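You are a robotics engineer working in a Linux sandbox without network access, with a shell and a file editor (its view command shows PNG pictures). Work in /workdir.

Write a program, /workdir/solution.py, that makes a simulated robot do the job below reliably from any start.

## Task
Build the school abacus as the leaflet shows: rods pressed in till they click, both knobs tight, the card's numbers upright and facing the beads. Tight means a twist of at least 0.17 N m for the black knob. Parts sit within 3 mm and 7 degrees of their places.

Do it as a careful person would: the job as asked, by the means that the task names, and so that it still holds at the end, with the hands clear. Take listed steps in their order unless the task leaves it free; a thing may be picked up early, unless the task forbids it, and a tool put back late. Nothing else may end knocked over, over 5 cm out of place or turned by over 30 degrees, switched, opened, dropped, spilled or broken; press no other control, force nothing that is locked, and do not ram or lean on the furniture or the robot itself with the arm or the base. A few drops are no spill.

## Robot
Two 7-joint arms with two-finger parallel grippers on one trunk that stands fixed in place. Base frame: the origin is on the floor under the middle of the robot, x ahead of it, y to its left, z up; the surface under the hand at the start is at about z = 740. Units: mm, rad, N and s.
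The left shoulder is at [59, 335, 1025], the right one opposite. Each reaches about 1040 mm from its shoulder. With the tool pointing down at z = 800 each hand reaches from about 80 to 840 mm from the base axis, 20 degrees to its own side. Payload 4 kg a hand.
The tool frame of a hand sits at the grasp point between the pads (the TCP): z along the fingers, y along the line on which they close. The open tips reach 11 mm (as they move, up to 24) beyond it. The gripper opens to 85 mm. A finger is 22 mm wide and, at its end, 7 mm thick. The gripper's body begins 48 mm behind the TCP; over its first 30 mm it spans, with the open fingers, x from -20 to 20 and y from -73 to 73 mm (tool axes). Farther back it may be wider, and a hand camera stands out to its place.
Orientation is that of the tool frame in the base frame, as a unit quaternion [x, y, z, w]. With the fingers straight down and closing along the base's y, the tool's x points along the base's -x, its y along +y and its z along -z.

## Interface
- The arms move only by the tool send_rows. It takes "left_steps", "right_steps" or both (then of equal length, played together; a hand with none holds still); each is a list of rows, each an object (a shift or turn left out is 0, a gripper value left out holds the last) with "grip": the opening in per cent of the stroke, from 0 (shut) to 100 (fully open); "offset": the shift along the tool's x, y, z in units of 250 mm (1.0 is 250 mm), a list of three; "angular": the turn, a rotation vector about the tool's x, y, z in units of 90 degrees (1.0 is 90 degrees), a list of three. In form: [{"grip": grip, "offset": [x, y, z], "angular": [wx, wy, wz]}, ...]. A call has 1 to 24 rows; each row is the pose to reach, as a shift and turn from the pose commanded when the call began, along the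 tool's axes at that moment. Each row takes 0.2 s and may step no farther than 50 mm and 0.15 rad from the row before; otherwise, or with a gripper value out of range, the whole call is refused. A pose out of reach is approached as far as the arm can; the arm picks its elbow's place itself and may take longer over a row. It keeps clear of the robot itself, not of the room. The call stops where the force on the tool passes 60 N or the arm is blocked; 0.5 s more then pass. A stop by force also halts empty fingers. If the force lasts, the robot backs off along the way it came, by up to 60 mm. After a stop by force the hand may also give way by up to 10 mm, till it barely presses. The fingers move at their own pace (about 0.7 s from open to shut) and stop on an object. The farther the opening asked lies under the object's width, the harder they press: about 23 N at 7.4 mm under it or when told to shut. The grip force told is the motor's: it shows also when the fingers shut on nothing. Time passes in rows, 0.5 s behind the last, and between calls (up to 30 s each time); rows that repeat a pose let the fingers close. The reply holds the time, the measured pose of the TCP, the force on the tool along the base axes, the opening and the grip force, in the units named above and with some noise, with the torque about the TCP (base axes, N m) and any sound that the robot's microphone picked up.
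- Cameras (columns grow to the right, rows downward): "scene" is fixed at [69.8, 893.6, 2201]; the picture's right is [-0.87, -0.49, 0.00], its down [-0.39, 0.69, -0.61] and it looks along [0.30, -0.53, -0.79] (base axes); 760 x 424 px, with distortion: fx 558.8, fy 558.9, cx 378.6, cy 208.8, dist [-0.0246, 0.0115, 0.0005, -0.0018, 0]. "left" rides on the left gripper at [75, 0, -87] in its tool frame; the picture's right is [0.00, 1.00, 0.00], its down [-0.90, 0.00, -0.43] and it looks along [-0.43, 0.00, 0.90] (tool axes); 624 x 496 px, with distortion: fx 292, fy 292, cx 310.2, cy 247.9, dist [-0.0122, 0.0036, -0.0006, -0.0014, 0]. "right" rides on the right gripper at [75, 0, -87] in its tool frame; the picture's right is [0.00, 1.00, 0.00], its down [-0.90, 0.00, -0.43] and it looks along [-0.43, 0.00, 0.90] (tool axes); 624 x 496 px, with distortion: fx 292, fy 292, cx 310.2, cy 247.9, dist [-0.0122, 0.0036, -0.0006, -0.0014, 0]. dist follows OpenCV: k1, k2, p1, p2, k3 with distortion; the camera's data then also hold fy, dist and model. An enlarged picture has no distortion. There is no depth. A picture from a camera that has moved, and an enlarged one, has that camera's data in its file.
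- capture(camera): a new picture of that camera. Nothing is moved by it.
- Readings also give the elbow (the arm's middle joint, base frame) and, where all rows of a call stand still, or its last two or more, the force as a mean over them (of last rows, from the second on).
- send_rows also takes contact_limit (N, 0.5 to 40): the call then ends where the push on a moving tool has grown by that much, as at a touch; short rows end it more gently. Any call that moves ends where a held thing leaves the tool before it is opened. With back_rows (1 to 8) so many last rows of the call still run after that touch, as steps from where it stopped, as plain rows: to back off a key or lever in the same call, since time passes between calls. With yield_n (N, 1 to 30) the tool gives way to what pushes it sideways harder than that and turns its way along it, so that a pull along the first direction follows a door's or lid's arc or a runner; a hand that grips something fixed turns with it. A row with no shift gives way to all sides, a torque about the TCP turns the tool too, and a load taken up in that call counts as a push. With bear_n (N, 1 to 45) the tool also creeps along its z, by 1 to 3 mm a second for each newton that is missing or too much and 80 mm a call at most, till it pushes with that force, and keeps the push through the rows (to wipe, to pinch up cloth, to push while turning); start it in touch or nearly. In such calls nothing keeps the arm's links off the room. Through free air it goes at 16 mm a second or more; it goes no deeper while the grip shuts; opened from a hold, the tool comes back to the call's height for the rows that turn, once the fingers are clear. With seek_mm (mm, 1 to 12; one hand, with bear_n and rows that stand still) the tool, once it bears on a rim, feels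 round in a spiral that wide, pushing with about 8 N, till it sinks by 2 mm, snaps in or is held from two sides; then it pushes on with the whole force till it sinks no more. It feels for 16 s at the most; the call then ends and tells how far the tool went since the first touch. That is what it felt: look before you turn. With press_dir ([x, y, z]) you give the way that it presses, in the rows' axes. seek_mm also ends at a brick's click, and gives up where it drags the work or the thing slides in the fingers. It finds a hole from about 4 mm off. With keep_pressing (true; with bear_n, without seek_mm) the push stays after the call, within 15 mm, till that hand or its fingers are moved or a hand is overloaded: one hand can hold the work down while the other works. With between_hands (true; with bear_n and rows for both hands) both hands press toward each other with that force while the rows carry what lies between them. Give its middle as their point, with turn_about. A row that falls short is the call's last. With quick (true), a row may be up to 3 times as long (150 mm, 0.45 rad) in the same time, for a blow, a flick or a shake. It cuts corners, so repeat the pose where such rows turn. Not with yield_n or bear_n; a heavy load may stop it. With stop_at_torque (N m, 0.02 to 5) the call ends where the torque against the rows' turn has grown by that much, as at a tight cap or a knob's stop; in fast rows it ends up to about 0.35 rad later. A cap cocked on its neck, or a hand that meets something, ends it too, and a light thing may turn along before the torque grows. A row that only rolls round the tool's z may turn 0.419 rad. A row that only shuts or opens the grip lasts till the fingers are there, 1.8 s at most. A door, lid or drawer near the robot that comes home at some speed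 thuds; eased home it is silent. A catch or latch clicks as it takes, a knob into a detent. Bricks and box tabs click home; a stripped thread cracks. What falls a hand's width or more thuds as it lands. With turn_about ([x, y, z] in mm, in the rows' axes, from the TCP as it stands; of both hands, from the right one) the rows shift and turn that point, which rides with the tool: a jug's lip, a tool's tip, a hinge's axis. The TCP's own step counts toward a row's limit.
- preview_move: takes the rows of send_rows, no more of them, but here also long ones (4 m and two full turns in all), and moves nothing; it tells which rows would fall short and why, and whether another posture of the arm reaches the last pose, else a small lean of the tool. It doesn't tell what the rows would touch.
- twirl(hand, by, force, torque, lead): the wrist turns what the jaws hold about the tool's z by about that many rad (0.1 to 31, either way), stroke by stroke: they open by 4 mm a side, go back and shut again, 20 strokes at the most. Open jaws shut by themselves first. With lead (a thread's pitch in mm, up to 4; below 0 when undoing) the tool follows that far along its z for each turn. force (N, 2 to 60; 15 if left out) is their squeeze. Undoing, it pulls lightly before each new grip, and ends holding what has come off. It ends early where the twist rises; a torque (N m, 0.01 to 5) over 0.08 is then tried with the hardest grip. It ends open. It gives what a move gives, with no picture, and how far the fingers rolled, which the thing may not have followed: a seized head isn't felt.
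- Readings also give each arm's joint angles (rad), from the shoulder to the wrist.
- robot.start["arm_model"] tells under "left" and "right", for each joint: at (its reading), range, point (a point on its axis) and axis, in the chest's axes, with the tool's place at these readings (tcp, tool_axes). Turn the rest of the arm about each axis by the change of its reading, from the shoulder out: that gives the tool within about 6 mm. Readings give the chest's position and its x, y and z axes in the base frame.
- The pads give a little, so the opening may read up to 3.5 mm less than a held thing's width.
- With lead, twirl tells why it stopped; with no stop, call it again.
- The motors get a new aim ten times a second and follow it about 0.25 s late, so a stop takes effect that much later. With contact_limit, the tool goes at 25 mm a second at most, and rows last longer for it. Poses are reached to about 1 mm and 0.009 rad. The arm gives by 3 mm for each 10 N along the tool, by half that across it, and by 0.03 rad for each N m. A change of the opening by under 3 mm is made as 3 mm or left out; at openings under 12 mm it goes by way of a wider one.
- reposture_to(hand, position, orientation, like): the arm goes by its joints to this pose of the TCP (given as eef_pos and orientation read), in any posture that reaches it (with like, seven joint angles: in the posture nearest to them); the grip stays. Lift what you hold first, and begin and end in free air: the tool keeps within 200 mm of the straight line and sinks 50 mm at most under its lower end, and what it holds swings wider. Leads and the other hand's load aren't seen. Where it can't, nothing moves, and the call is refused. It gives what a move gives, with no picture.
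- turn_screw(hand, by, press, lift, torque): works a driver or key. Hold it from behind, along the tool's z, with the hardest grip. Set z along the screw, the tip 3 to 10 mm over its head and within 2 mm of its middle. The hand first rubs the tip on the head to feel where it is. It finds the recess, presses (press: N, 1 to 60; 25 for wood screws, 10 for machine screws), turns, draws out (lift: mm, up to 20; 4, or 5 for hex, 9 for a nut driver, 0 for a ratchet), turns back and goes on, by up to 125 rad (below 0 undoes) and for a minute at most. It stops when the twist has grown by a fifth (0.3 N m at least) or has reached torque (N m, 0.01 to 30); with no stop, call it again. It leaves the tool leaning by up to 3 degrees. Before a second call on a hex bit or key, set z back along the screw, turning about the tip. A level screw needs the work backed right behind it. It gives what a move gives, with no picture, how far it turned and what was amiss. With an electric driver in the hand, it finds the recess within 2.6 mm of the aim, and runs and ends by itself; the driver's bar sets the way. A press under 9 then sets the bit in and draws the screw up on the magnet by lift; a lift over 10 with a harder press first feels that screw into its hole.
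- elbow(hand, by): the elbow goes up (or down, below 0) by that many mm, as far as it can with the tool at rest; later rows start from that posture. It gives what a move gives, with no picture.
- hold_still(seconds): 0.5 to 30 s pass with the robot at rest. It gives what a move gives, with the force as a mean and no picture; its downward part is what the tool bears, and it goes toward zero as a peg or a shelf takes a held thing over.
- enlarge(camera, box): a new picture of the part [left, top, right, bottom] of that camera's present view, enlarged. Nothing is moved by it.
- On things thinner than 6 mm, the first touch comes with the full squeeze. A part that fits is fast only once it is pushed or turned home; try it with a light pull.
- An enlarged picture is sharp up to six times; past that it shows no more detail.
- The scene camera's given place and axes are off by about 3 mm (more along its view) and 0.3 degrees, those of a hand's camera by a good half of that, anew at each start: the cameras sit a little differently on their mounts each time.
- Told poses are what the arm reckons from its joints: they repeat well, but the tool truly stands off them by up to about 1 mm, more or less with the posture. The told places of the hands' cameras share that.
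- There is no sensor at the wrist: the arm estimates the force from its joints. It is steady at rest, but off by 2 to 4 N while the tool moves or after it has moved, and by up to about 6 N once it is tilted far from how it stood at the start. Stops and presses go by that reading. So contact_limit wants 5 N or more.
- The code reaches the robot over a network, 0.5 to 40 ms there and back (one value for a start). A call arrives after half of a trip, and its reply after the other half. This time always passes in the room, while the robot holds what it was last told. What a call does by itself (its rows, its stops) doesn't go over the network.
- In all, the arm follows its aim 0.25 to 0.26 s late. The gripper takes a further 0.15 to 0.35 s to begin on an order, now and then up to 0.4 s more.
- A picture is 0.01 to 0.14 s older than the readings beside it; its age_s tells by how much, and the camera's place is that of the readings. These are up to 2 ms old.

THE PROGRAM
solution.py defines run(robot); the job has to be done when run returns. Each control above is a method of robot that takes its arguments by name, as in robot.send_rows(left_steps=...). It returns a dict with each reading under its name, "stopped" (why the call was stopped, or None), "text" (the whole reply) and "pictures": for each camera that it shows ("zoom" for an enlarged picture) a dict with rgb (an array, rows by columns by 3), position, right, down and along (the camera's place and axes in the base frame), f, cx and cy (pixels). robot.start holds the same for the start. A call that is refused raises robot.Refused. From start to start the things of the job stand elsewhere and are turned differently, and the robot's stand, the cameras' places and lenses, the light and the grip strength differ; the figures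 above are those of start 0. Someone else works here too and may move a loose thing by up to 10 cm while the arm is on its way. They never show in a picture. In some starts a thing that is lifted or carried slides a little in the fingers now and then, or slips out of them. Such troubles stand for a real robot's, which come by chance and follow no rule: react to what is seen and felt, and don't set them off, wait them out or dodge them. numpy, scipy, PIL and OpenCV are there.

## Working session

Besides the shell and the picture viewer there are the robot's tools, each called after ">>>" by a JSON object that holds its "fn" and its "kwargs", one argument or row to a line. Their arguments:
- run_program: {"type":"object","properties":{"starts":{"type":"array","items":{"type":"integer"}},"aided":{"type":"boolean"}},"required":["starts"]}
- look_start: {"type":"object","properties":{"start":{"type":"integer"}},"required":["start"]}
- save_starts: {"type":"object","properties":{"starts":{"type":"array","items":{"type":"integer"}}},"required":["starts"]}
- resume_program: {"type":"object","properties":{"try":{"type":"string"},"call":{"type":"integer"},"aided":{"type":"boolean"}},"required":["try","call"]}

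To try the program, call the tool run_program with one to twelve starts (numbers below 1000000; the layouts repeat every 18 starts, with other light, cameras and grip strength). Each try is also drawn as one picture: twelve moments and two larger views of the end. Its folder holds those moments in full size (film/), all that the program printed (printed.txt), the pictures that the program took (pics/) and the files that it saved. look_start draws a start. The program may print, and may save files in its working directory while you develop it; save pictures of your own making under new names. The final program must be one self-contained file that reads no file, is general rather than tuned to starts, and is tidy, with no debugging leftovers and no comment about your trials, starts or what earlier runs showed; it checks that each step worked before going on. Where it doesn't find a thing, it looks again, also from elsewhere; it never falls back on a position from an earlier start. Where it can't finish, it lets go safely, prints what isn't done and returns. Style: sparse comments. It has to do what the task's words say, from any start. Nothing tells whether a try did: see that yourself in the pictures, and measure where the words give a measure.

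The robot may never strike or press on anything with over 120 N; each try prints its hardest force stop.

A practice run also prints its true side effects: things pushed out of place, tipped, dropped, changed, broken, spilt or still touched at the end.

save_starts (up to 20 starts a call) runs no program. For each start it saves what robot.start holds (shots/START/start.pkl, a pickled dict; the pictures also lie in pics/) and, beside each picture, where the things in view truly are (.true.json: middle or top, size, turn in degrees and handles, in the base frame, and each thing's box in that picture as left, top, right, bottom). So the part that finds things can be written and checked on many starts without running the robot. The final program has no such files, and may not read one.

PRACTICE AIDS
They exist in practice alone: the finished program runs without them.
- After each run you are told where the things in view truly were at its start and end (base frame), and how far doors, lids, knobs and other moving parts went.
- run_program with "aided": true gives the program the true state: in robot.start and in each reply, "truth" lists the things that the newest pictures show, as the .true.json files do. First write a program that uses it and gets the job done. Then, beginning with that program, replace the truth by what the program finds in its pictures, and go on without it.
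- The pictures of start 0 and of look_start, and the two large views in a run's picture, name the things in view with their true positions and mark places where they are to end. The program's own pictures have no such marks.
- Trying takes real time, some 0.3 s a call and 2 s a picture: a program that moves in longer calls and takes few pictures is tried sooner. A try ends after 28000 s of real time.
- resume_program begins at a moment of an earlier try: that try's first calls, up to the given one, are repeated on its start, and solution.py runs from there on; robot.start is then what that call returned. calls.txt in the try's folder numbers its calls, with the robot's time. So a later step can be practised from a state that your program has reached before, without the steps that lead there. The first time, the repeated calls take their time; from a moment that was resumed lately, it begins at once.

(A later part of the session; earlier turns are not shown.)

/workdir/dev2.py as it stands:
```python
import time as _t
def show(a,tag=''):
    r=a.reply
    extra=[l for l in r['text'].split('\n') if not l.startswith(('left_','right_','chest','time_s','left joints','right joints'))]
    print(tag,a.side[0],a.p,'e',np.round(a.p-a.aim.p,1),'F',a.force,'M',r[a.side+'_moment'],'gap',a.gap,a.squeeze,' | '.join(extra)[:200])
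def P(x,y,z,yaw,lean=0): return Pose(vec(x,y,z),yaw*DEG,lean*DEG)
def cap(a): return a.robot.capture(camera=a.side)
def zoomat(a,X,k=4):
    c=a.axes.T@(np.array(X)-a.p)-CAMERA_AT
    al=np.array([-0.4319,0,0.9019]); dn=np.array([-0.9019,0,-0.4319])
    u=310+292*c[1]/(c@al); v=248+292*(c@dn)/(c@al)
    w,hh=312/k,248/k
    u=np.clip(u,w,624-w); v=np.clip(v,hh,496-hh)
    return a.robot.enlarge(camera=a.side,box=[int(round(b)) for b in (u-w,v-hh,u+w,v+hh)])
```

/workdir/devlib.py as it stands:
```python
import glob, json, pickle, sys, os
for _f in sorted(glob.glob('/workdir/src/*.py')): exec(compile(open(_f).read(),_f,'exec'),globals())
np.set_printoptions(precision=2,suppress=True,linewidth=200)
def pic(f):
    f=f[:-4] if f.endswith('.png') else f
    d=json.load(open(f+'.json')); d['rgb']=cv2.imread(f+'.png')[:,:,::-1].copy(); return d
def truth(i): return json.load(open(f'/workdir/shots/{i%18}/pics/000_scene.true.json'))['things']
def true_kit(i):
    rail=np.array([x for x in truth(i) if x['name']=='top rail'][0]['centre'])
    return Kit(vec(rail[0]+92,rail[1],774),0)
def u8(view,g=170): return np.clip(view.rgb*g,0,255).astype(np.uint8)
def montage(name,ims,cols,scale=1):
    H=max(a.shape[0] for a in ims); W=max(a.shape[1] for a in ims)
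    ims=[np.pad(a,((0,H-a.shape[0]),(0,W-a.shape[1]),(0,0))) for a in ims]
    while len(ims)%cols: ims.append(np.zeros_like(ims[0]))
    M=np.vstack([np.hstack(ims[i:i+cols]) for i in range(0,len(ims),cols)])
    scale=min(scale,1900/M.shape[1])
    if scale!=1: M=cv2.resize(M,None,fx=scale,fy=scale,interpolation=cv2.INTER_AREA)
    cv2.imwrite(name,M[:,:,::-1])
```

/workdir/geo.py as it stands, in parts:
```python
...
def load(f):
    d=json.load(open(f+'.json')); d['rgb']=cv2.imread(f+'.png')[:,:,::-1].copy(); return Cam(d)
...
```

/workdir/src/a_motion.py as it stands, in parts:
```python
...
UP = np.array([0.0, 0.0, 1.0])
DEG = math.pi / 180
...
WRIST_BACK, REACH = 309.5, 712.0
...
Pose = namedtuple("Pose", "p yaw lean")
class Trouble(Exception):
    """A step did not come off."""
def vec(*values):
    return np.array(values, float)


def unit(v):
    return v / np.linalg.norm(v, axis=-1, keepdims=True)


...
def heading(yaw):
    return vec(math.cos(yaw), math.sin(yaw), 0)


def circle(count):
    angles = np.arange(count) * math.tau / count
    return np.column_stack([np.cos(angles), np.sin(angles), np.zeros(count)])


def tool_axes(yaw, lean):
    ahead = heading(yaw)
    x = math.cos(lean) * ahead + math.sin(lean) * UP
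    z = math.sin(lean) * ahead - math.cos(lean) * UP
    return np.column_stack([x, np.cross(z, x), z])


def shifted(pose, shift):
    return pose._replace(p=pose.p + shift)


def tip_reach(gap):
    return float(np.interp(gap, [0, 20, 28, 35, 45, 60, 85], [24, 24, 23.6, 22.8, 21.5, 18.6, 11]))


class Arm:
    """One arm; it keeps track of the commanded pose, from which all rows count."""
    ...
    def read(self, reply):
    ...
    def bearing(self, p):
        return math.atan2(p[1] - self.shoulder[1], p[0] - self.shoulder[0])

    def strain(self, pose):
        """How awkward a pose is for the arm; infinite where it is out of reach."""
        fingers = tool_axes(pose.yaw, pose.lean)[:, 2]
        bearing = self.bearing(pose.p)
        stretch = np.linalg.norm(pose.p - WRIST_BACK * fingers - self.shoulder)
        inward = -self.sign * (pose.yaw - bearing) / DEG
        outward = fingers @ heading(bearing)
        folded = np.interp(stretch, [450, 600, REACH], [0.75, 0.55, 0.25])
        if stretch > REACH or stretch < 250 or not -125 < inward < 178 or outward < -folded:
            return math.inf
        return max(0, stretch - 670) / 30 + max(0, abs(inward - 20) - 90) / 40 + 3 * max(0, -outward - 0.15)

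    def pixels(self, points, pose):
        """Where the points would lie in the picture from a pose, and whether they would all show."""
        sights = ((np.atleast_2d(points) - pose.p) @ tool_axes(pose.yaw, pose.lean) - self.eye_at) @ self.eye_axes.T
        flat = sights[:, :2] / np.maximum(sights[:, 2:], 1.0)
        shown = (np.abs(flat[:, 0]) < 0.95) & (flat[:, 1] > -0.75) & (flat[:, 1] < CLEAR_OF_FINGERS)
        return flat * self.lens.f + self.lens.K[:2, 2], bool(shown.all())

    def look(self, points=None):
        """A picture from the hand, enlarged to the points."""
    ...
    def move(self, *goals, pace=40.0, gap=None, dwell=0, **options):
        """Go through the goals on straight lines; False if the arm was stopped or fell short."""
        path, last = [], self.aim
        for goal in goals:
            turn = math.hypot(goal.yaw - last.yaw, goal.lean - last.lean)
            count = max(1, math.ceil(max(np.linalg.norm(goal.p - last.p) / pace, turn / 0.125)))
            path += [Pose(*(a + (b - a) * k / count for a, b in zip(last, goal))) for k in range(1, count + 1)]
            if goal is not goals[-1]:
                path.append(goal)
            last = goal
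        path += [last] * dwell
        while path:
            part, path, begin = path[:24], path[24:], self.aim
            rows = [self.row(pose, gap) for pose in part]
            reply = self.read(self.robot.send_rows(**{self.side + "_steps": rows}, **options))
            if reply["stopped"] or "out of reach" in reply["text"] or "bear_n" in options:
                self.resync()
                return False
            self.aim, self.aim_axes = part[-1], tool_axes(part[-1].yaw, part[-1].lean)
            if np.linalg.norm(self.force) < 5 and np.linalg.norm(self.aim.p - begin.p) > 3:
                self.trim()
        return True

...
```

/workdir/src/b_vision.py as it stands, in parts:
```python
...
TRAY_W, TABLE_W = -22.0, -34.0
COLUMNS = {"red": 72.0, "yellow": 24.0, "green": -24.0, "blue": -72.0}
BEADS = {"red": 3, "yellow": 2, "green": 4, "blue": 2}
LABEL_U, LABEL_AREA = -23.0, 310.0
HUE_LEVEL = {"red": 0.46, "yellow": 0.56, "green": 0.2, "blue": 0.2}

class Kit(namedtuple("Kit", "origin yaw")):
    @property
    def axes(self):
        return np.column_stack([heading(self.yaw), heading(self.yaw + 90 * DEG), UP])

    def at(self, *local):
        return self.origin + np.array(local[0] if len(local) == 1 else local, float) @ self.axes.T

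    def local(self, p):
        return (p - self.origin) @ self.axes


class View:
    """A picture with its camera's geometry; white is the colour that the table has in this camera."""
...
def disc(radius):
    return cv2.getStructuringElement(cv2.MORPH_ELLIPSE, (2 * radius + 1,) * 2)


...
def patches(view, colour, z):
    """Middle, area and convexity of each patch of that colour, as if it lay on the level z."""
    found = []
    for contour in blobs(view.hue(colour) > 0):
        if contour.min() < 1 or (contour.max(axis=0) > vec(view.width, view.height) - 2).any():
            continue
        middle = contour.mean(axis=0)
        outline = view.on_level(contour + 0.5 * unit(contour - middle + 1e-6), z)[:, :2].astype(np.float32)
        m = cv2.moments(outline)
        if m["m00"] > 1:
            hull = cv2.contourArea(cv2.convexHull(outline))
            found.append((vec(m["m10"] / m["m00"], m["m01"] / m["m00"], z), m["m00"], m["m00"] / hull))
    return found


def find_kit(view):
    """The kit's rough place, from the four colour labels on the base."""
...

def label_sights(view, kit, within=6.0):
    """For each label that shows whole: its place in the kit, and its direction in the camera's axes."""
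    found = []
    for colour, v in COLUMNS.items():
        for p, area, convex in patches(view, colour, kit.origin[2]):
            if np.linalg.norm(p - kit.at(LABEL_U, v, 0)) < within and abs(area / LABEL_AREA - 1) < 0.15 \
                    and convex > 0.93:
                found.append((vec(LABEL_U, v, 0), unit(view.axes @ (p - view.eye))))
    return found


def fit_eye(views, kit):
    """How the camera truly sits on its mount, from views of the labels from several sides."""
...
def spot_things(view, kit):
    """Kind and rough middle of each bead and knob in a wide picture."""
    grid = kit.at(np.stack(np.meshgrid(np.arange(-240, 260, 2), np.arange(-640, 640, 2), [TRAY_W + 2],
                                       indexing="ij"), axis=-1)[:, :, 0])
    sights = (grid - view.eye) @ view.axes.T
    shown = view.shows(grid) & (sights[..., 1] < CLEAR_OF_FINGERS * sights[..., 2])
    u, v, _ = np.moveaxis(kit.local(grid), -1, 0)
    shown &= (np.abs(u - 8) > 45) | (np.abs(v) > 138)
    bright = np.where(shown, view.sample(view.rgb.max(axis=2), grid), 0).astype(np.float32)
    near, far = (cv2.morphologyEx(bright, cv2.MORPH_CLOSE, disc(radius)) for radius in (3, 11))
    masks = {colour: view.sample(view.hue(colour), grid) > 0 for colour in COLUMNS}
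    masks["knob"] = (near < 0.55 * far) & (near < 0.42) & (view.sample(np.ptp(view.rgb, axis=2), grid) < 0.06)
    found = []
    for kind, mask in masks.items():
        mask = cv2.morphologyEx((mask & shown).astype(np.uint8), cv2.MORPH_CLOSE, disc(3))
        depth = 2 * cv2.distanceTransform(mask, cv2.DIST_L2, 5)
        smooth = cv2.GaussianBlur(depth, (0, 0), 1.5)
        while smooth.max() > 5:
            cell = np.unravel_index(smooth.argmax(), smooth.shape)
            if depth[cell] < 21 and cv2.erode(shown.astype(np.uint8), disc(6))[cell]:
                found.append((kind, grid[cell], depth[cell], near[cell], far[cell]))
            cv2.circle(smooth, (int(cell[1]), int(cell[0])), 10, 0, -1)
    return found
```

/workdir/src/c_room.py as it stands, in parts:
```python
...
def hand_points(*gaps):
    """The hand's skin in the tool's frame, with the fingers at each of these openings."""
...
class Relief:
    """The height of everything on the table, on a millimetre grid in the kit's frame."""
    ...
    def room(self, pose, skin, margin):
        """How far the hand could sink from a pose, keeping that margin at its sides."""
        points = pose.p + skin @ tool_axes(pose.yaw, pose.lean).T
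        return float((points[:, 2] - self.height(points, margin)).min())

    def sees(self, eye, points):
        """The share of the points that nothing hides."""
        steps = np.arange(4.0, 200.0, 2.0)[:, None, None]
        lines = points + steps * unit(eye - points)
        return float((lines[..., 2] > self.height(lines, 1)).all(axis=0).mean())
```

```bash
cd /workdir && python3 - <<'E'
s=open('/workdir/src/b_vision.py').read()
s=s.replace("(near < 0.55 * far) & (near < 0.42)","(near < 0.58 * far) & (near < 0.5)")
s=s.replace("found.append((kind, grid[cell], depth[cell], near[cell], far[cell]))","found.append(Thing(kind, grid[cell], None))")
s=s.replace('''class Kit(namedtuple''','''# axis: the way that its top faces; None until it has been seen from close by.
Thing = namedtuple("Thing", "kind p axis")


class Kit(namedtuple''')
s=s.replace("        if mask","        if mask")
s=s.replace('''    found = []
    for kind, mask in masks.items():
        mask = cv2.morph''','''    whole = cv2.erode(shown.astype(np.uint8), disc(6))
    found = []
    for kind, mask in masks.items():
        mask = cv2.morph''').replace("cv2.erode(shown.astype(np.uint8), disc(6))[cell]","whole[cell]")
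s=s.replace('''def label_sights(view, kit, within=6.0):''','''def label_sights(view, kit, within=9.0):''').replace("abs(area / LABEL_AREA - 1) < 0.15","abs(area / LABEL_AREA - 1) < 0.2").replace("convex > 0.93","convex > 0.9")
open('/workdir/src/b_vision.py','w').write(s)
E
cat > src/d_bench.py <<'E'


class Bench:
    """What is known of the table, and how to move and look over it."""

    def __init__(self, robot):
        self.robot = robot
        self.left, self.right = self.arms = Arm(robot, "left"), Arm(robot, "right")
        self.kit = None
        self.loose = []
        self.spare_rods = list(HOLDER_V)
        self.rods = set()
        self.stacks = dict.fromkeys(COLUMNS, 0)
        self.rail_on = self.card_in = False
        self.rail_off = self.card_off = False
        self.knobs = set()
        self.parked = set()

    def relief(self, about=None, skip=None):
        blocks = [((-132, 148), (-380, 380), TRAY_W), ((-39, 55), (-142, 142), -10), ((-32, 48), (-135, 135), 0),
                  ((-102, -72), (-355, -186), 4), ((78, 102), (-341, -199), -10)]
        blocks += [((-104, -81), (v - 5, v + 5), -14) for v in (-48, 48)]
        discs = [(u, v, 3, -14) for u, v in PEGS]
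        discs += [(0, v, radius, w) for v in POSTS for radius, w in ((8, POST_W), (4, STUD_W))]
        discs += [(HOLDER_U + 2, v, 5, 70) for v in self.spare_rods]
        discs += [(0, COLUMNS[colour], 3, ROD_W) for colour in self.rods]
        discs += [(0, COLUMNS[colour], 15, 14 * count) for colour, count in self.stacks.items() if count]
        discs += [(0, v, 13, STUD_W + 14) for v in self.knobs]
        if not self.rail_off:
            blocks.append(((-104, -81), (-133, 133), -4))
        if self.rail_on:
            blocks.append(((-11, 11), (-132, 132), POST_W + 10))
        if not self.card_off:
            blocks.append(((86, 106), (-366, -174), 104))
        if self.card_in:
            blocks.append(((26, 48), (-96, 96), 112))
        for thing in self.loose:
            if thing is not skip:
                u, v, w = self.kit.local(thing.p)
                discs.append((u, v, 15, w + 12) if thing.axis is not None else (u, v, 19, -2))
        return Relief(self.kit, blocks, discs, 175 if about is None else max(175, self.kit.local(about)[0] + 20))

    def use(self, arm):
        """Clear the table of the other arm."""
        other = self.right if arm is self.left else self.left
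        if other not in self.parked:
            rest = Pose(other.shoulder + vec(320, other.sign * 190, 25), -other.sign * 60 * DEG, 0.0)
            self.route(other, rest)
            self.parked.add(other)
        self.parked.discard(arm)

    def travel(self, arm, goal, **options):
        self.use(arm)
        self.route(arm, goal, **options)

    def route(self, arm, goal, load=None, gap=None, pace=45.0):
        """Up, over whatever stands between, and down to the goal."""
        relief = self.relief(max(goal.p, arm.aim.p, key=lambda p: self.kit.local(p)[0]))
        skin = hand_points(*{round(arm.gap), round(gap or arm.gap)})
        skin = skin if load is None else np.concatenate([skin, load])
        middle = (arm.aim.p + goal.p) / 2
        hub = arm.shoulder + 450 * heading(arm.bearing(middle))
        hub[2] = middle[2]
        for stops in ([arm.aim, goal], [arm.aim, arm.aim._replace(p=hub), goal._replace(p=hub), goal]):
            way = [pose for a, b in zip(stops, stops[1:]) for pose in between(a, b, 12.0, 0.1)]
            level = max(max(pose.p[2] - relief.room(pose, skin, 8) + 8,
                            self.kit.origin[2] + 10 - (skin @ tool_axes(pose.yaw, pose.lean)[2]).min()) for pose in way)
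            stops = [shifted(pose, max(0, level - pose.p[2]) * UP) for pose in stops]
            way = [pose for a, b in zip(stops, stops[1:]) for pose in between(a, b, 30.0, 0.2)]
            if all(arm.strain(pose, slack=True) < math.inf for pose in way):
                break
        if stops[0].p[2] - arm.aim.p[2] < 0.5:
            stops.pop(0)
        if stops[-1].p[2] - goal.p[2] > 0.5:
            stops.append(goal)
        if not arm.move(*stops, gap=gap, pace=pace):
            raise Trouble("the arm did not get there")

    def viewpoint(self, arm, spots, relief, tilt=22 * DEG, unlike=(), yaws=None, near=170):
        """A pose from which the spots show, seen from another side than in the poses given as unlike."""
        middle = spots.mean(axis=0)
        taken = [(pose.p + tool_axes(pose.yaw, pose.lean) @ arm.eye_at - middle)[:2] for pose in unlike]
        yaws = yaws or [arm.aim.yaw] + [arm.bearing(middle) + turn * DEG for turn in (-90, -45, 0, 45, 90)]
        options = []
        for distance, side, yaw, lean in product((near, near + 50, near + 110), circle(12), yaws, (0, 12, 25)):
            eye = middle + distance * (math.sin(tilt) * side + math.cos(tilt) * UP)
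            pose = Pose(eye - tool_axes(yaw, lean * DEG) @ arm.eye_at, yaw, lean * DEG)
            cost = arm.strain(pose) + distance / 60 + abs(yaw - arm.aim.yaw) + np.linalg.norm(pose.p - arm.p) / 300
            cost += sum(8 * max(0, unit(other) @ side[:2] + 0.45) for other in taken)
            if cost < math.inf and arm.pixels(spots, pose)[1]:
                options.append((cost, pose, eye))
        best, least = None, math.inf
        for cost, pose, eye in sorted(options, key=lambda option: option[0]):
            if cost < least and relief.room(pose, hand_points(round(arm.gap)), 8) > 12:
                cost += 20 * (1 - relief.sees(eye, spots))
                if cost < least:
                    best, least = pose, cost
        if best is None:
            raise Trouble("no place to look from")
        return best

    def look_at(self, arm, spots, frame=None, skip=None, **options):
        pose = self.viewpoint(arm, spots, self.relief(spots.mean(axis=0), skip), **options)
        self.travel(arm, pose)
        return arm.look(spots if frame is None else frame)

    def labels(self, margin=0):
        return self.kit.at([(LABEL_U + du, v + dv, 1) for v in COLUMNS.values()
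                            for du in (-6 - margin, 4 + margin) for dv in (-13 - margin, 13 + margin)])

    def nearer(self, p):
        return min(self.arms, key=lambda arm: np.linalg.norm(p - arm.shoulder))

    def survey(self, u, v):
        """Note the loose things that show from high over that place."""
        eye = self.kit.at(u, v, 350)
        arm = self.nearer(eye)
        pose = Pose(eye - tool_axes(self.kit.yaw, 25 * DEG) @ arm.eye_at, self.kit.yaw, 25 * DEG)
        while arm.strain(pose) == math.inf and pose.p[0] > 300:
            pose = shifted(pose, -20 * heading(arm.bearing(pose.p)))
        self.travel(arm, pose)
        for thing in spot_things(arm.look(), self.kit):
            if not any(t.kind == thing.kind and np.linalg.norm((t.p - thing.p)[:2]) < 22 for t in self.loose):
                self.loose.append(thing)
E
python3 - <<'E'
s=open('/workdir/src/a_motion.py').read()
s=s.replace('''            turn = math.hypot(goal.yaw - last.yaw, goal.lean - last.lean)
            count = max(1, math.ceil(max(np.linalg.norm(goal.p - last.p) / pace, turn / 0.125)))
            path += [Pose(*(a + (b - a) * k / count for a, b in zip(last, goal))) for k in range(1, count + 1)]
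''','''            path += between(last, goal, pace, 0.125)[1:]
''')
s=s.replace('''def tip_reach(gap):''','''def between(first, last, step, turn):
    angle = math.hypot(last.yaw - first.yaw, last.lean - first.lean)
    count = max(1, math.ceil(max(np.linalg.norm(last.p - first.p) / step, angle / turn)))
    return [Pose(*(a + (b - a) * k / count for a, b in zip(first, last))) for k in range(count + 1)]


def tip_reach(gap):''')
s=s.replace('''    def strain(self, pose):''','''    def strain(self, pose, slack=False):''')
s=s.replace('''        if stretch > REACH or stretch < 250 or not -125 < inward < 178 or outward < -folded:''','''        if not (250 < stretch < REACH + 8 * slack and -125 - 10 * slack < inward < 178 + 15 * slack
                and outward > -folded - 0.08 * slack):''')
open('/workdir/src/a_motion.py','w').write(s)
s=open('/workdir/src/b_vision.py').read()
s=s.replace('''LABEL_U, LABEL_AREA''','''POSTS, POST_W, STUD_W, ROD_W = (-118.0, 118.0), 71.0, 91.0, 78.0
HOLDER_U, HOLDER_V = -87.5, (-340.6, -294.0, -247.3, -200.7)
PEGS = [(u, v) for u in (-95, -25, 45, 115) for v in (205, 268, 331)] + [(-13, -228), (-13, -306)]
LABEL_U, LABEL_AREA''',1)
open('/workdir/src/b_vision.py','w').write(s)
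E
cat > exp.py <<'E'
def run(robot):
    t0=_t.time(); log=[]
    B=Bench(robot); L,R=B.arms
    B.kit=find_kit(L.lens) or find_kit(R.lens)
    n=[0]
    def note(tag,arm,v):
        log.append(dict(tag=tag,side=arm.side,picture=v.picture,aim=tuple(arm.aim),p=arm.p,axes=arm.axes))
    def tryit(f):
        try: f()
        except Trouble as e: print('TROUBLE',e,[l for a in B.arms for l in a.reply['text'].split('\n') if 'reach' in l or 'stop' in l])
    for arm in (R,L):
        views=[]; poses=[]
        def cal(turn):
            b=arm.bearing(B.kit.origin)
            v=B.look_at(arm,B.labels(),B.labels(8),yaws=[b-arm.sign*(turn+d)*DEG for d in (0,-15,15)],unlike=poses[-1:],near=190,tilt=16*DEG)
            poses.append(arm.aim); views.append(v); note('cal',arm,v)
        for turn in (125,60,0,-80): tryit(lambda: cal(turn))
        fit=fit_eye(views,B.kit)
        if fit:
            arm.eye_turn,arm.eye_shift,B.kit=fit
            print(arm.side,Rotation.from_matrix(fit[0]).as_rotvec().round(4)/DEG,fit[1].round(2),B.kit.origin.round(2),round(B.kit.yaw/DEG,2),[len(label_sights(v,B.kit)) for v in views])
        log.append(dict(tag='eye',side=arm.side,turn=arm.eye_turn,shift=arm.eye_shift,kit=tuple(B.kit),white=arm.white))
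        def part(tag,pts,k=1,**o):
            poses=[]
            for _ in range(k):
                v=B.look_at(arm,B.kit.at(pts),unlike=poses,**o); poses.append(arm.aim); note(tag,arm,v)
        if arm is R:
            tryit(lambda: part('holder',[(u,v,w) for u in (-105,-68) for v in (-360,-181) for w in (5,72)],2,near=220))
            tryit(lambda: part('card',[(u,v,105) for u in (75,115) for v in (-375,-165)],2,near=170))
            tryit(lambda: part('rail',[(u,v,-3) for u in (-110,-75) for v in (-140,140)],1,near=220,tilt=10*DEG))
        s=arm.sign
        tryit(lambda: B.survey(-160,200*s)); tryit(lambda: B.survey(60,200*s))
        def insp(t):
            poses=[]
            for k in range(3 if t.kind=='knob' else 2):
                v=B.look_at(arm,t.p+16*circle(8)+6*UP,t.p+34*circle(8),skip=t,unlike=poses[-2:],tilt=(30 if t.kind=='knob' else 22)*DEG); poses.append(arm.aim); note((t.kind,t.p),arm,v)
        for t in list(B.loose):
            if (t.kind=='knob')==(arm is R): tryit(lambda: insp(t))
    print([(t.kind[0],*B.kit.local(t.p)[:2].round().astype(int).tolist()) for t in B.loose if t.kind=='knob'],len(B.loose))
    import pickle
    for e in log:
        if 'picture' in e: e['picture']=dict(e['picture'],rgb=cv2.imencode('.png',e['picture']['rgb'])[1])
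    pickle.dump(log,open('log.pkl','wb'))
    print(round(_t.time()-t0))
E
cat src/*.py dev2.py exp.py > solution.py; python3 -c "import solution"
```

```text
(no output)
```

>>> {"fn": "run_program", "kwargs": {
  "starts": [29,31,32,34]
}}

```text
start 29: the program ran to its end; ended at 134 s after 98 calls; force stops 0; side effects: none; picture: runs/015_start29/film.png
truly, at the start (base frame, mm): red bead middle [716.0, 107.0, 759.0], turned 83.0 degrees; red bead middle [729.0, 390.0, 759.0], turned 166.0 degrees; red bead middle [449.0, 220.0, 747.0], turned -1.0 degrees; yellow bead middle [749.0, 58.0, 759.0], turned -168.0 degrees; yellow bead middle [457.0, 328.0, 753.0], turned -84.0 degrees; green bead middle [793.0, 353.0, 747.0], turned 54.0 degrees; green bead middle [595.0, 298.0, 759.0], turned 66.0 degrees; green bead middle [716.0, 186.0, 759.0], turned -158.0 degrees; green bead middle [484.0, 441.0, 747.0], turned -108.0 degrees; blue bead middle [531.0, 352.0, 759.0], turned -6.0 degrees; blue bead middle [442.0, 122.0, 747.0], turned 94.0 degrees; top rail middle [510.0, 40.0, 765.0], turned -90.0 degrees; number card middle [693.0, -230.0, 814.0], turned -90.0 degrees; steel rod middle [517.0, -161.0, 798.0], turned -90.0 degrees; steel rod middle [517.0, -207.0, 798.0], turned -90.0 degrees; steel rod middle [517.0, -254.0, 798.0], turned -90.0 degrees
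truly, at the end (base frame, mm): red bead middle [716.0, 107.0, 759.0], turned 83.0 degrees; red bead middle [729.0, 390.0, 759.0], turned 166.0 degrees; red bead middle [449.0, 220.0, 747.0], turned -1.0 degrees; yellow bead middle [749.0, 58.0, 759.0], turned -168.0 degrees; yellow bead middle [457.0, 328.0, 753.0], turned -84.0 degrees; green bead middle [793.0, 353.0, 747.0], turned 54.0 degrees; green bead middle [595.0, 298.0, 759.0], turned 66.0 degrees; green bead middle [716.0, 186.0, 759.0], turned -158.0 degrees; green bead middle [484.0, 441.0, 747.0], turned -108.0 degrees; blue bead middle [531.0, 352.0, 759.0], turned -6.0 degrees; blue bead middle [442.0, 122.0, 747.0], turned 94.0 degrees; top rail middle [510.0, 40.0, 765.0], turned -90.0 degrees; number card middle [693.0, -230.0, 814.0], turned -90.0 degrees; leaflet middle [925.0, 55.0, 873.0], turned -97.0 degrees; abacus base middle [610.0, 40.0, 808.0], turned -90.0 degrees; abacus kit board middle [610.0, 40.0, 758.0], turned -90.0 degrees
right [ 0.08021409 -0.0515662   0.01718873] [0.34 1.86 2.27] [601.59  39.86 775.97] -0.09 [4, 4, 4, 4]
left [ 0.1031324  -0.21199438  0.04010705] [ 0.54 -0.8   2.02] [601.1   40.35 773.29] -0.39 [4, 4, 4, 4]
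[('k', -5, -417), ('k', -170, -271), ('k', 124, -234)] 14
224

start 31: the program ran to its end; ended at 118 s after 93 calls; force stops 0; side effects: none; picture: runs/015_start31/film.png
truly, at the start (base frame, mm): red bead middle [429.0, 269.0, 759.0], turned 130.0 degrees; red bead middle [674.0, 313.0, 759.0], turned 104.0 degrees; red bead middle [499.0, 244.0, 759.0], turned 95.0 degrees; yellow bead middle [428.0, 363.0, 759.0], turned -178.0 degrees; yellow bead middle [632.0, 148.0, 759.0], turned -100.0 degrees; green bead middle [756.0, 255.0, 747.0], turned 126.0 degrees; green bead middle [443.0, 215.0, 759.0], turned 45.0 degrees; green bead middle [626.0, 364.0, 759.0], turned 58.0 degrees; green bead middle [715.0, 6.0, 753.0], turned -67.0 degrees; blue bead middle [411.0, 92.0, 753.0], turned -135.0 degrees; blue bead middle [540.0, 409.0, 747.0], turned -169.0 degrees; top rail middle [460.0, -10.0, 765.0], turned -90.0 degrees; number card middle [643.0, -280.0, 814.0], turned -90.0 degrees; steel rod middle [466.0, -211.0, 798.0], turned -90.0 degrees; steel rod middle [466.0, -257.0, 798.0], turned -90.0 degrees; steel rod middle [466.0, -304.0, 798.0], turned -90.0 degrees
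truly, at the end (base frame, mm): red bead middle [429.0, 269.0, 759.0], turned 130.0 degrees; red bead middle [674.0, 313.0, 759.0], turned 104.0 degrees; red bead middle [499.0, 244.0, 759.0], turned 95.0 degrees; yellow bead middle [428.0, 363.0, 759.0], turned -178.0 degrees; yellow bead middle [632.0, 148.0, 759.0], turned -100.0 degrees; green bead middle [756.0, 255.0, 747.0], turned 126.0 degrees; green bead middle [443.0, 215.0, 759.0], turned 45.0 degrees; green bead middle [626.0, 364.0, 759.0], turned 58.0 degrees; green bead middle [715.0, 6.0, 753.0], turned -67.0 degrees; blue bead middle [411.0, 92.0, 753.0], turned -135.0 degrees; blue bead middle [540.0, 409.0, 747.0], turned -169.0 degrees; top rail middle [460.0, -10.0, 765.0], turned -90.0 degrees; number card middle [643.0, -280.0, 814.0], turned -90.0 degrees; steel rod middle [466.0, -211.0, 798.0], turned -90.0 degrees; steel rod middle [466.0, -257.0, 798.0], turned -90.0 degrees; steel rod middle [466.0, -304.0, 798.0], turned -90.0 degrees
right [ 0.17188734 -0.10886198  0.08021409] [ 0.15  1.6  -0.04] [551.84 -10.23 775.69] -0.16 [4, 4, 4, 4]
left [ 0.08021409 -0.22345354 -0.04010705] [-0.69  0.71 -1.27] [551.77 -10.1  774.24] 0.09 [4, 4, 4, 4]
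[('k', 38, -364), ('k', -165, -289)] 13
200

start 32: the program ran to its end; ended at 119 s after 92 calls; force stops 0; side effects: none; picture: runs/015_start32/film.png
truly, at the start (base frame, mm): red bead middle [741.0, 300.0, 759.0], turned -54.0 degrees; red bead middle [839.0, 382.0, 747.0], turned 44.0 degrees; red bead middle [535.0, 367.0, 759.0], turned 88.0 degrees; yellow bead middle [504.0, 92.0, 753.0], turned 101.0 degrees; yellow bead middle [641.0, 450.0, 759.0], turned -92.0 degrees; green bead middle [772.0, 404.0, 759.0], turned -93.0 degrees; green bead middle [808.0, 162.0, 753.0], turned -76.0 degrees; green bead middle [733.0, 227.0, 759.0], turned -53.0 degrees; green bead middle [814.0, 216.0, 747.0], turned 151.0 degrees; blue bead middle [777.0, 105.0, 759.0], turned -118.0 degrees; blue bead middle [560.0, 469.0, 759.0], turned 108.0 degrees; top rail middle [560.0, 90.0, 765.0], turned -90.0 degrees; number card middle [743.0, -180.0, 814.0], turned -90.0 degrees; steel rod middle [567.0, -111.0, 798.0], turned -90.0 degrees; steel rod middle [567.0, -157.0, 798.0], turned -90.0 degrees; steel rod middle [567.0, -204.0, 798.0], turned -90.0 degrees
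truly, at the end (base frame, mm): red bead middle [741.0, 300.0, 759.0], turned -54.0 degrees; red bead middle [839.0, 382.0, 747.0], turned 44.0 degrees; red bead middle [553.0, 392.0, 759.0], turned 86.0 degrees; yellow bead middle [504.0, 92.0, 753.0], turned 101.0 degrees; yellow bead middle [641.0, 450.0, 759.0], turned -92.0 degrees; green bead middle [772.0, 404.0, 759.0], turned -93.0 degrees; green bead middle [808.0, 162.0, 753.0], turned -76.0 degrees; green bead middle [733.0, 227.0, 759.0], turned -53.0 degrees; green bead middle [814.0, 216.0, 747.0], turned 151.0 degrees; blue bead middle [777.0, 105.0, 759.0], turned -118.0 degrees; blue bead middle [560.0, 469.0, 759.0], turned 108.0 degrees; top rail middle [560.0, 90.0, 765.0], turned -90.0 degrees; number card middle [743.0, -180.0, 814.0], turned -90.0 degrees; steel rod middle [567.0, -111.0, 798.0], turned -90.0 degrees; steel rod middle [567.0, -157.0, 798.0], turned -90.0 degrees; steel rod middle [567.0, -204.0, 798.0], turned -90.0 degrees
right [-0.11459156 -0.02864789  0.16615776] [-0.83 -0.43 -1.02] [652.94  90.86 774.3 ] -0.11 [4, 4, 4, 4]
left [-0.01145916  0.08021409  0.04010705] [ 0.25 -0.47 -2.28] [650.86  89.24 774.55] -0.1 [4, 4, 4, 4]
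[('k', 64, -292), ('k', -158, -328)] 13
188

start 34: the program ran to its end; ended at 130 s after 98 calls; force stops 0; side effects: none; picture: runs/015_start34/film.png
truly, at the start (base frame, mm): red bead middle [819.0, -42.0, 747.0], turned 4.0 degrees; red bead middle [827.0, 261.0, 747.0], turned 91.0 degrees; red bead middle [506.0, -47.0, 747.0], turned -169.0 degrees; yellow bead middle [583.0, 349.0, 747.0], turned 98.0 degrees; yellow bead middle [522.0, 353.0, 747.0], turned 135.0 degrees; green bead middle [781.0, 125.0, 759.0], turned -40.0 degrees; green bead middle [750.0, 45.0, 759.0], turned 121.0 degrees; green bead middle [579.0, 295.0, 759.0], turned -115.0 degrees; green bead middle [506.0, 225.0, 747.0], turned -94.0 degrees; blue bead middle [634.0, 114.0, 759.0], turned 8.0 degrees; blue bead middle [730.0, 132.0, 759.0], turned -158.0 degrees; top rail middle [560.0, -60.0, 765.0], turned -90.0 degrees; number card middle [743.0, -330.0, 814.0], turned -90.0 degrees; steel rod middle [566.0, -261.0, 798.0], turned -90.0 degrees; steel rod middle [566.0, -307.0, 798.0], turned -90.0 degrees; steel rod middle [566.0, -354.0, 798.0], turned -90.0 degrees
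truly, at the end (base frame, mm): red bead middle [819.0, -42.0, 747.0], turned 4.0 degrees; red bead middle [827.0, 261.0, 747.0], turned 91.0 degrees; red bead middle [506.0, -47.0, 747.0], turned -169.0 degrees; yellow bead middle [522.0, 353.0, 747.0], turned 135.0 degrees; green bead middle [781.0, 125.0, 759.0], turned -40.0 degrees; green bead middle [750.0, 45.0, 759.0], turned 121.0 degrees; green bead middle [579.0, 295.0, 759.0], turned -115.0 degrees; green bead middle [506.0, 225.0, 747.0], turned -94.0 degrees; blue bead middle [634.0, 114.0, 759.0], turned 8.0 degrees; blue bead middle [730.0, 132.0, 759.0], turned -158.0 degrees; top rail middle [560.0, -60.0, 765.0], turned -90.0 degrees; number card middle [743.0, -330.0, 814.0], turned -90.0 degrees; steel rod middle [566.0, -261.0, 798.0], turned -90.0 degrees; steel rod middle [566.0, -307.0, 798.0], turned -90.0 degrees; steel rod middle [566.0, -354.0, 798.0], turned -90.0 degrees; steel rod middle [566.0, -401.0, 798.0], turned -90.0 degrees
right [-0.21772396  0.10886198  0.00572958] [-0.9  -0.02  3.6 ] [652.74 -60.56 774.12] -0.21 [4, 4, 4, 4]
left [-0.05729578  0.01718873  0.17188734] [ 0.38 -0.17  1.62] [652.83 -59.57 774.51] 0.02 [4, 4, 4, 4]
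[('k', 63, -321), ('k', -141, -314), ('k', 123, -251)] 14
213
```

```bash
cd /workdir && cat >> devlib.py <<'E'
def load_log(d):
    log=pickle.load(open(d+'/log.pkl','rb'))
    eyes={e['side']:e for e in log if e['tag']=='eye'}
    out=[]
    for e in log:
        if 'picture' in e:
            e['picture']['rgb']=cv2.imdecode(e['picture']['rgb'],1)
            E=eyes[e['side']]; e['view']=View(e['picture'],E['white'],E['turn'],E['shift']); e['kit']=Kit(*E['kit']); e['eye']=E
            out.append(e)
    return out
def gam(v,g=0.6): return (255*np.clip(v.rgb/1.15,0,1)**g).astype(np.uint8).copy()
def grouped(log):
    G={}
    for e in log:
        if isinstance(e['tag'],tuple): G.setdefault((e['tag'][0],tuple(e['tag'][1])),[]).append(e)
    return G
E
python3 - <<'E'
from devlib import *
ims=[];im2=[]
for d in sorted(glob.glob('runs/015_*')):
    log=load_log(d)
    ims+=[gam(e['view']) for e in log if e['tag'][0]=='knob']
    if d[-2:] in ('29','32'): im2+=[u8(e['view'],220) for e in log if isinstance(e['tag'],str) and e['side']=='right']
montage('tmp/a.png',ims,6); montage('tmp/b.png',im2,5)
E
```

```text
(no output)
```

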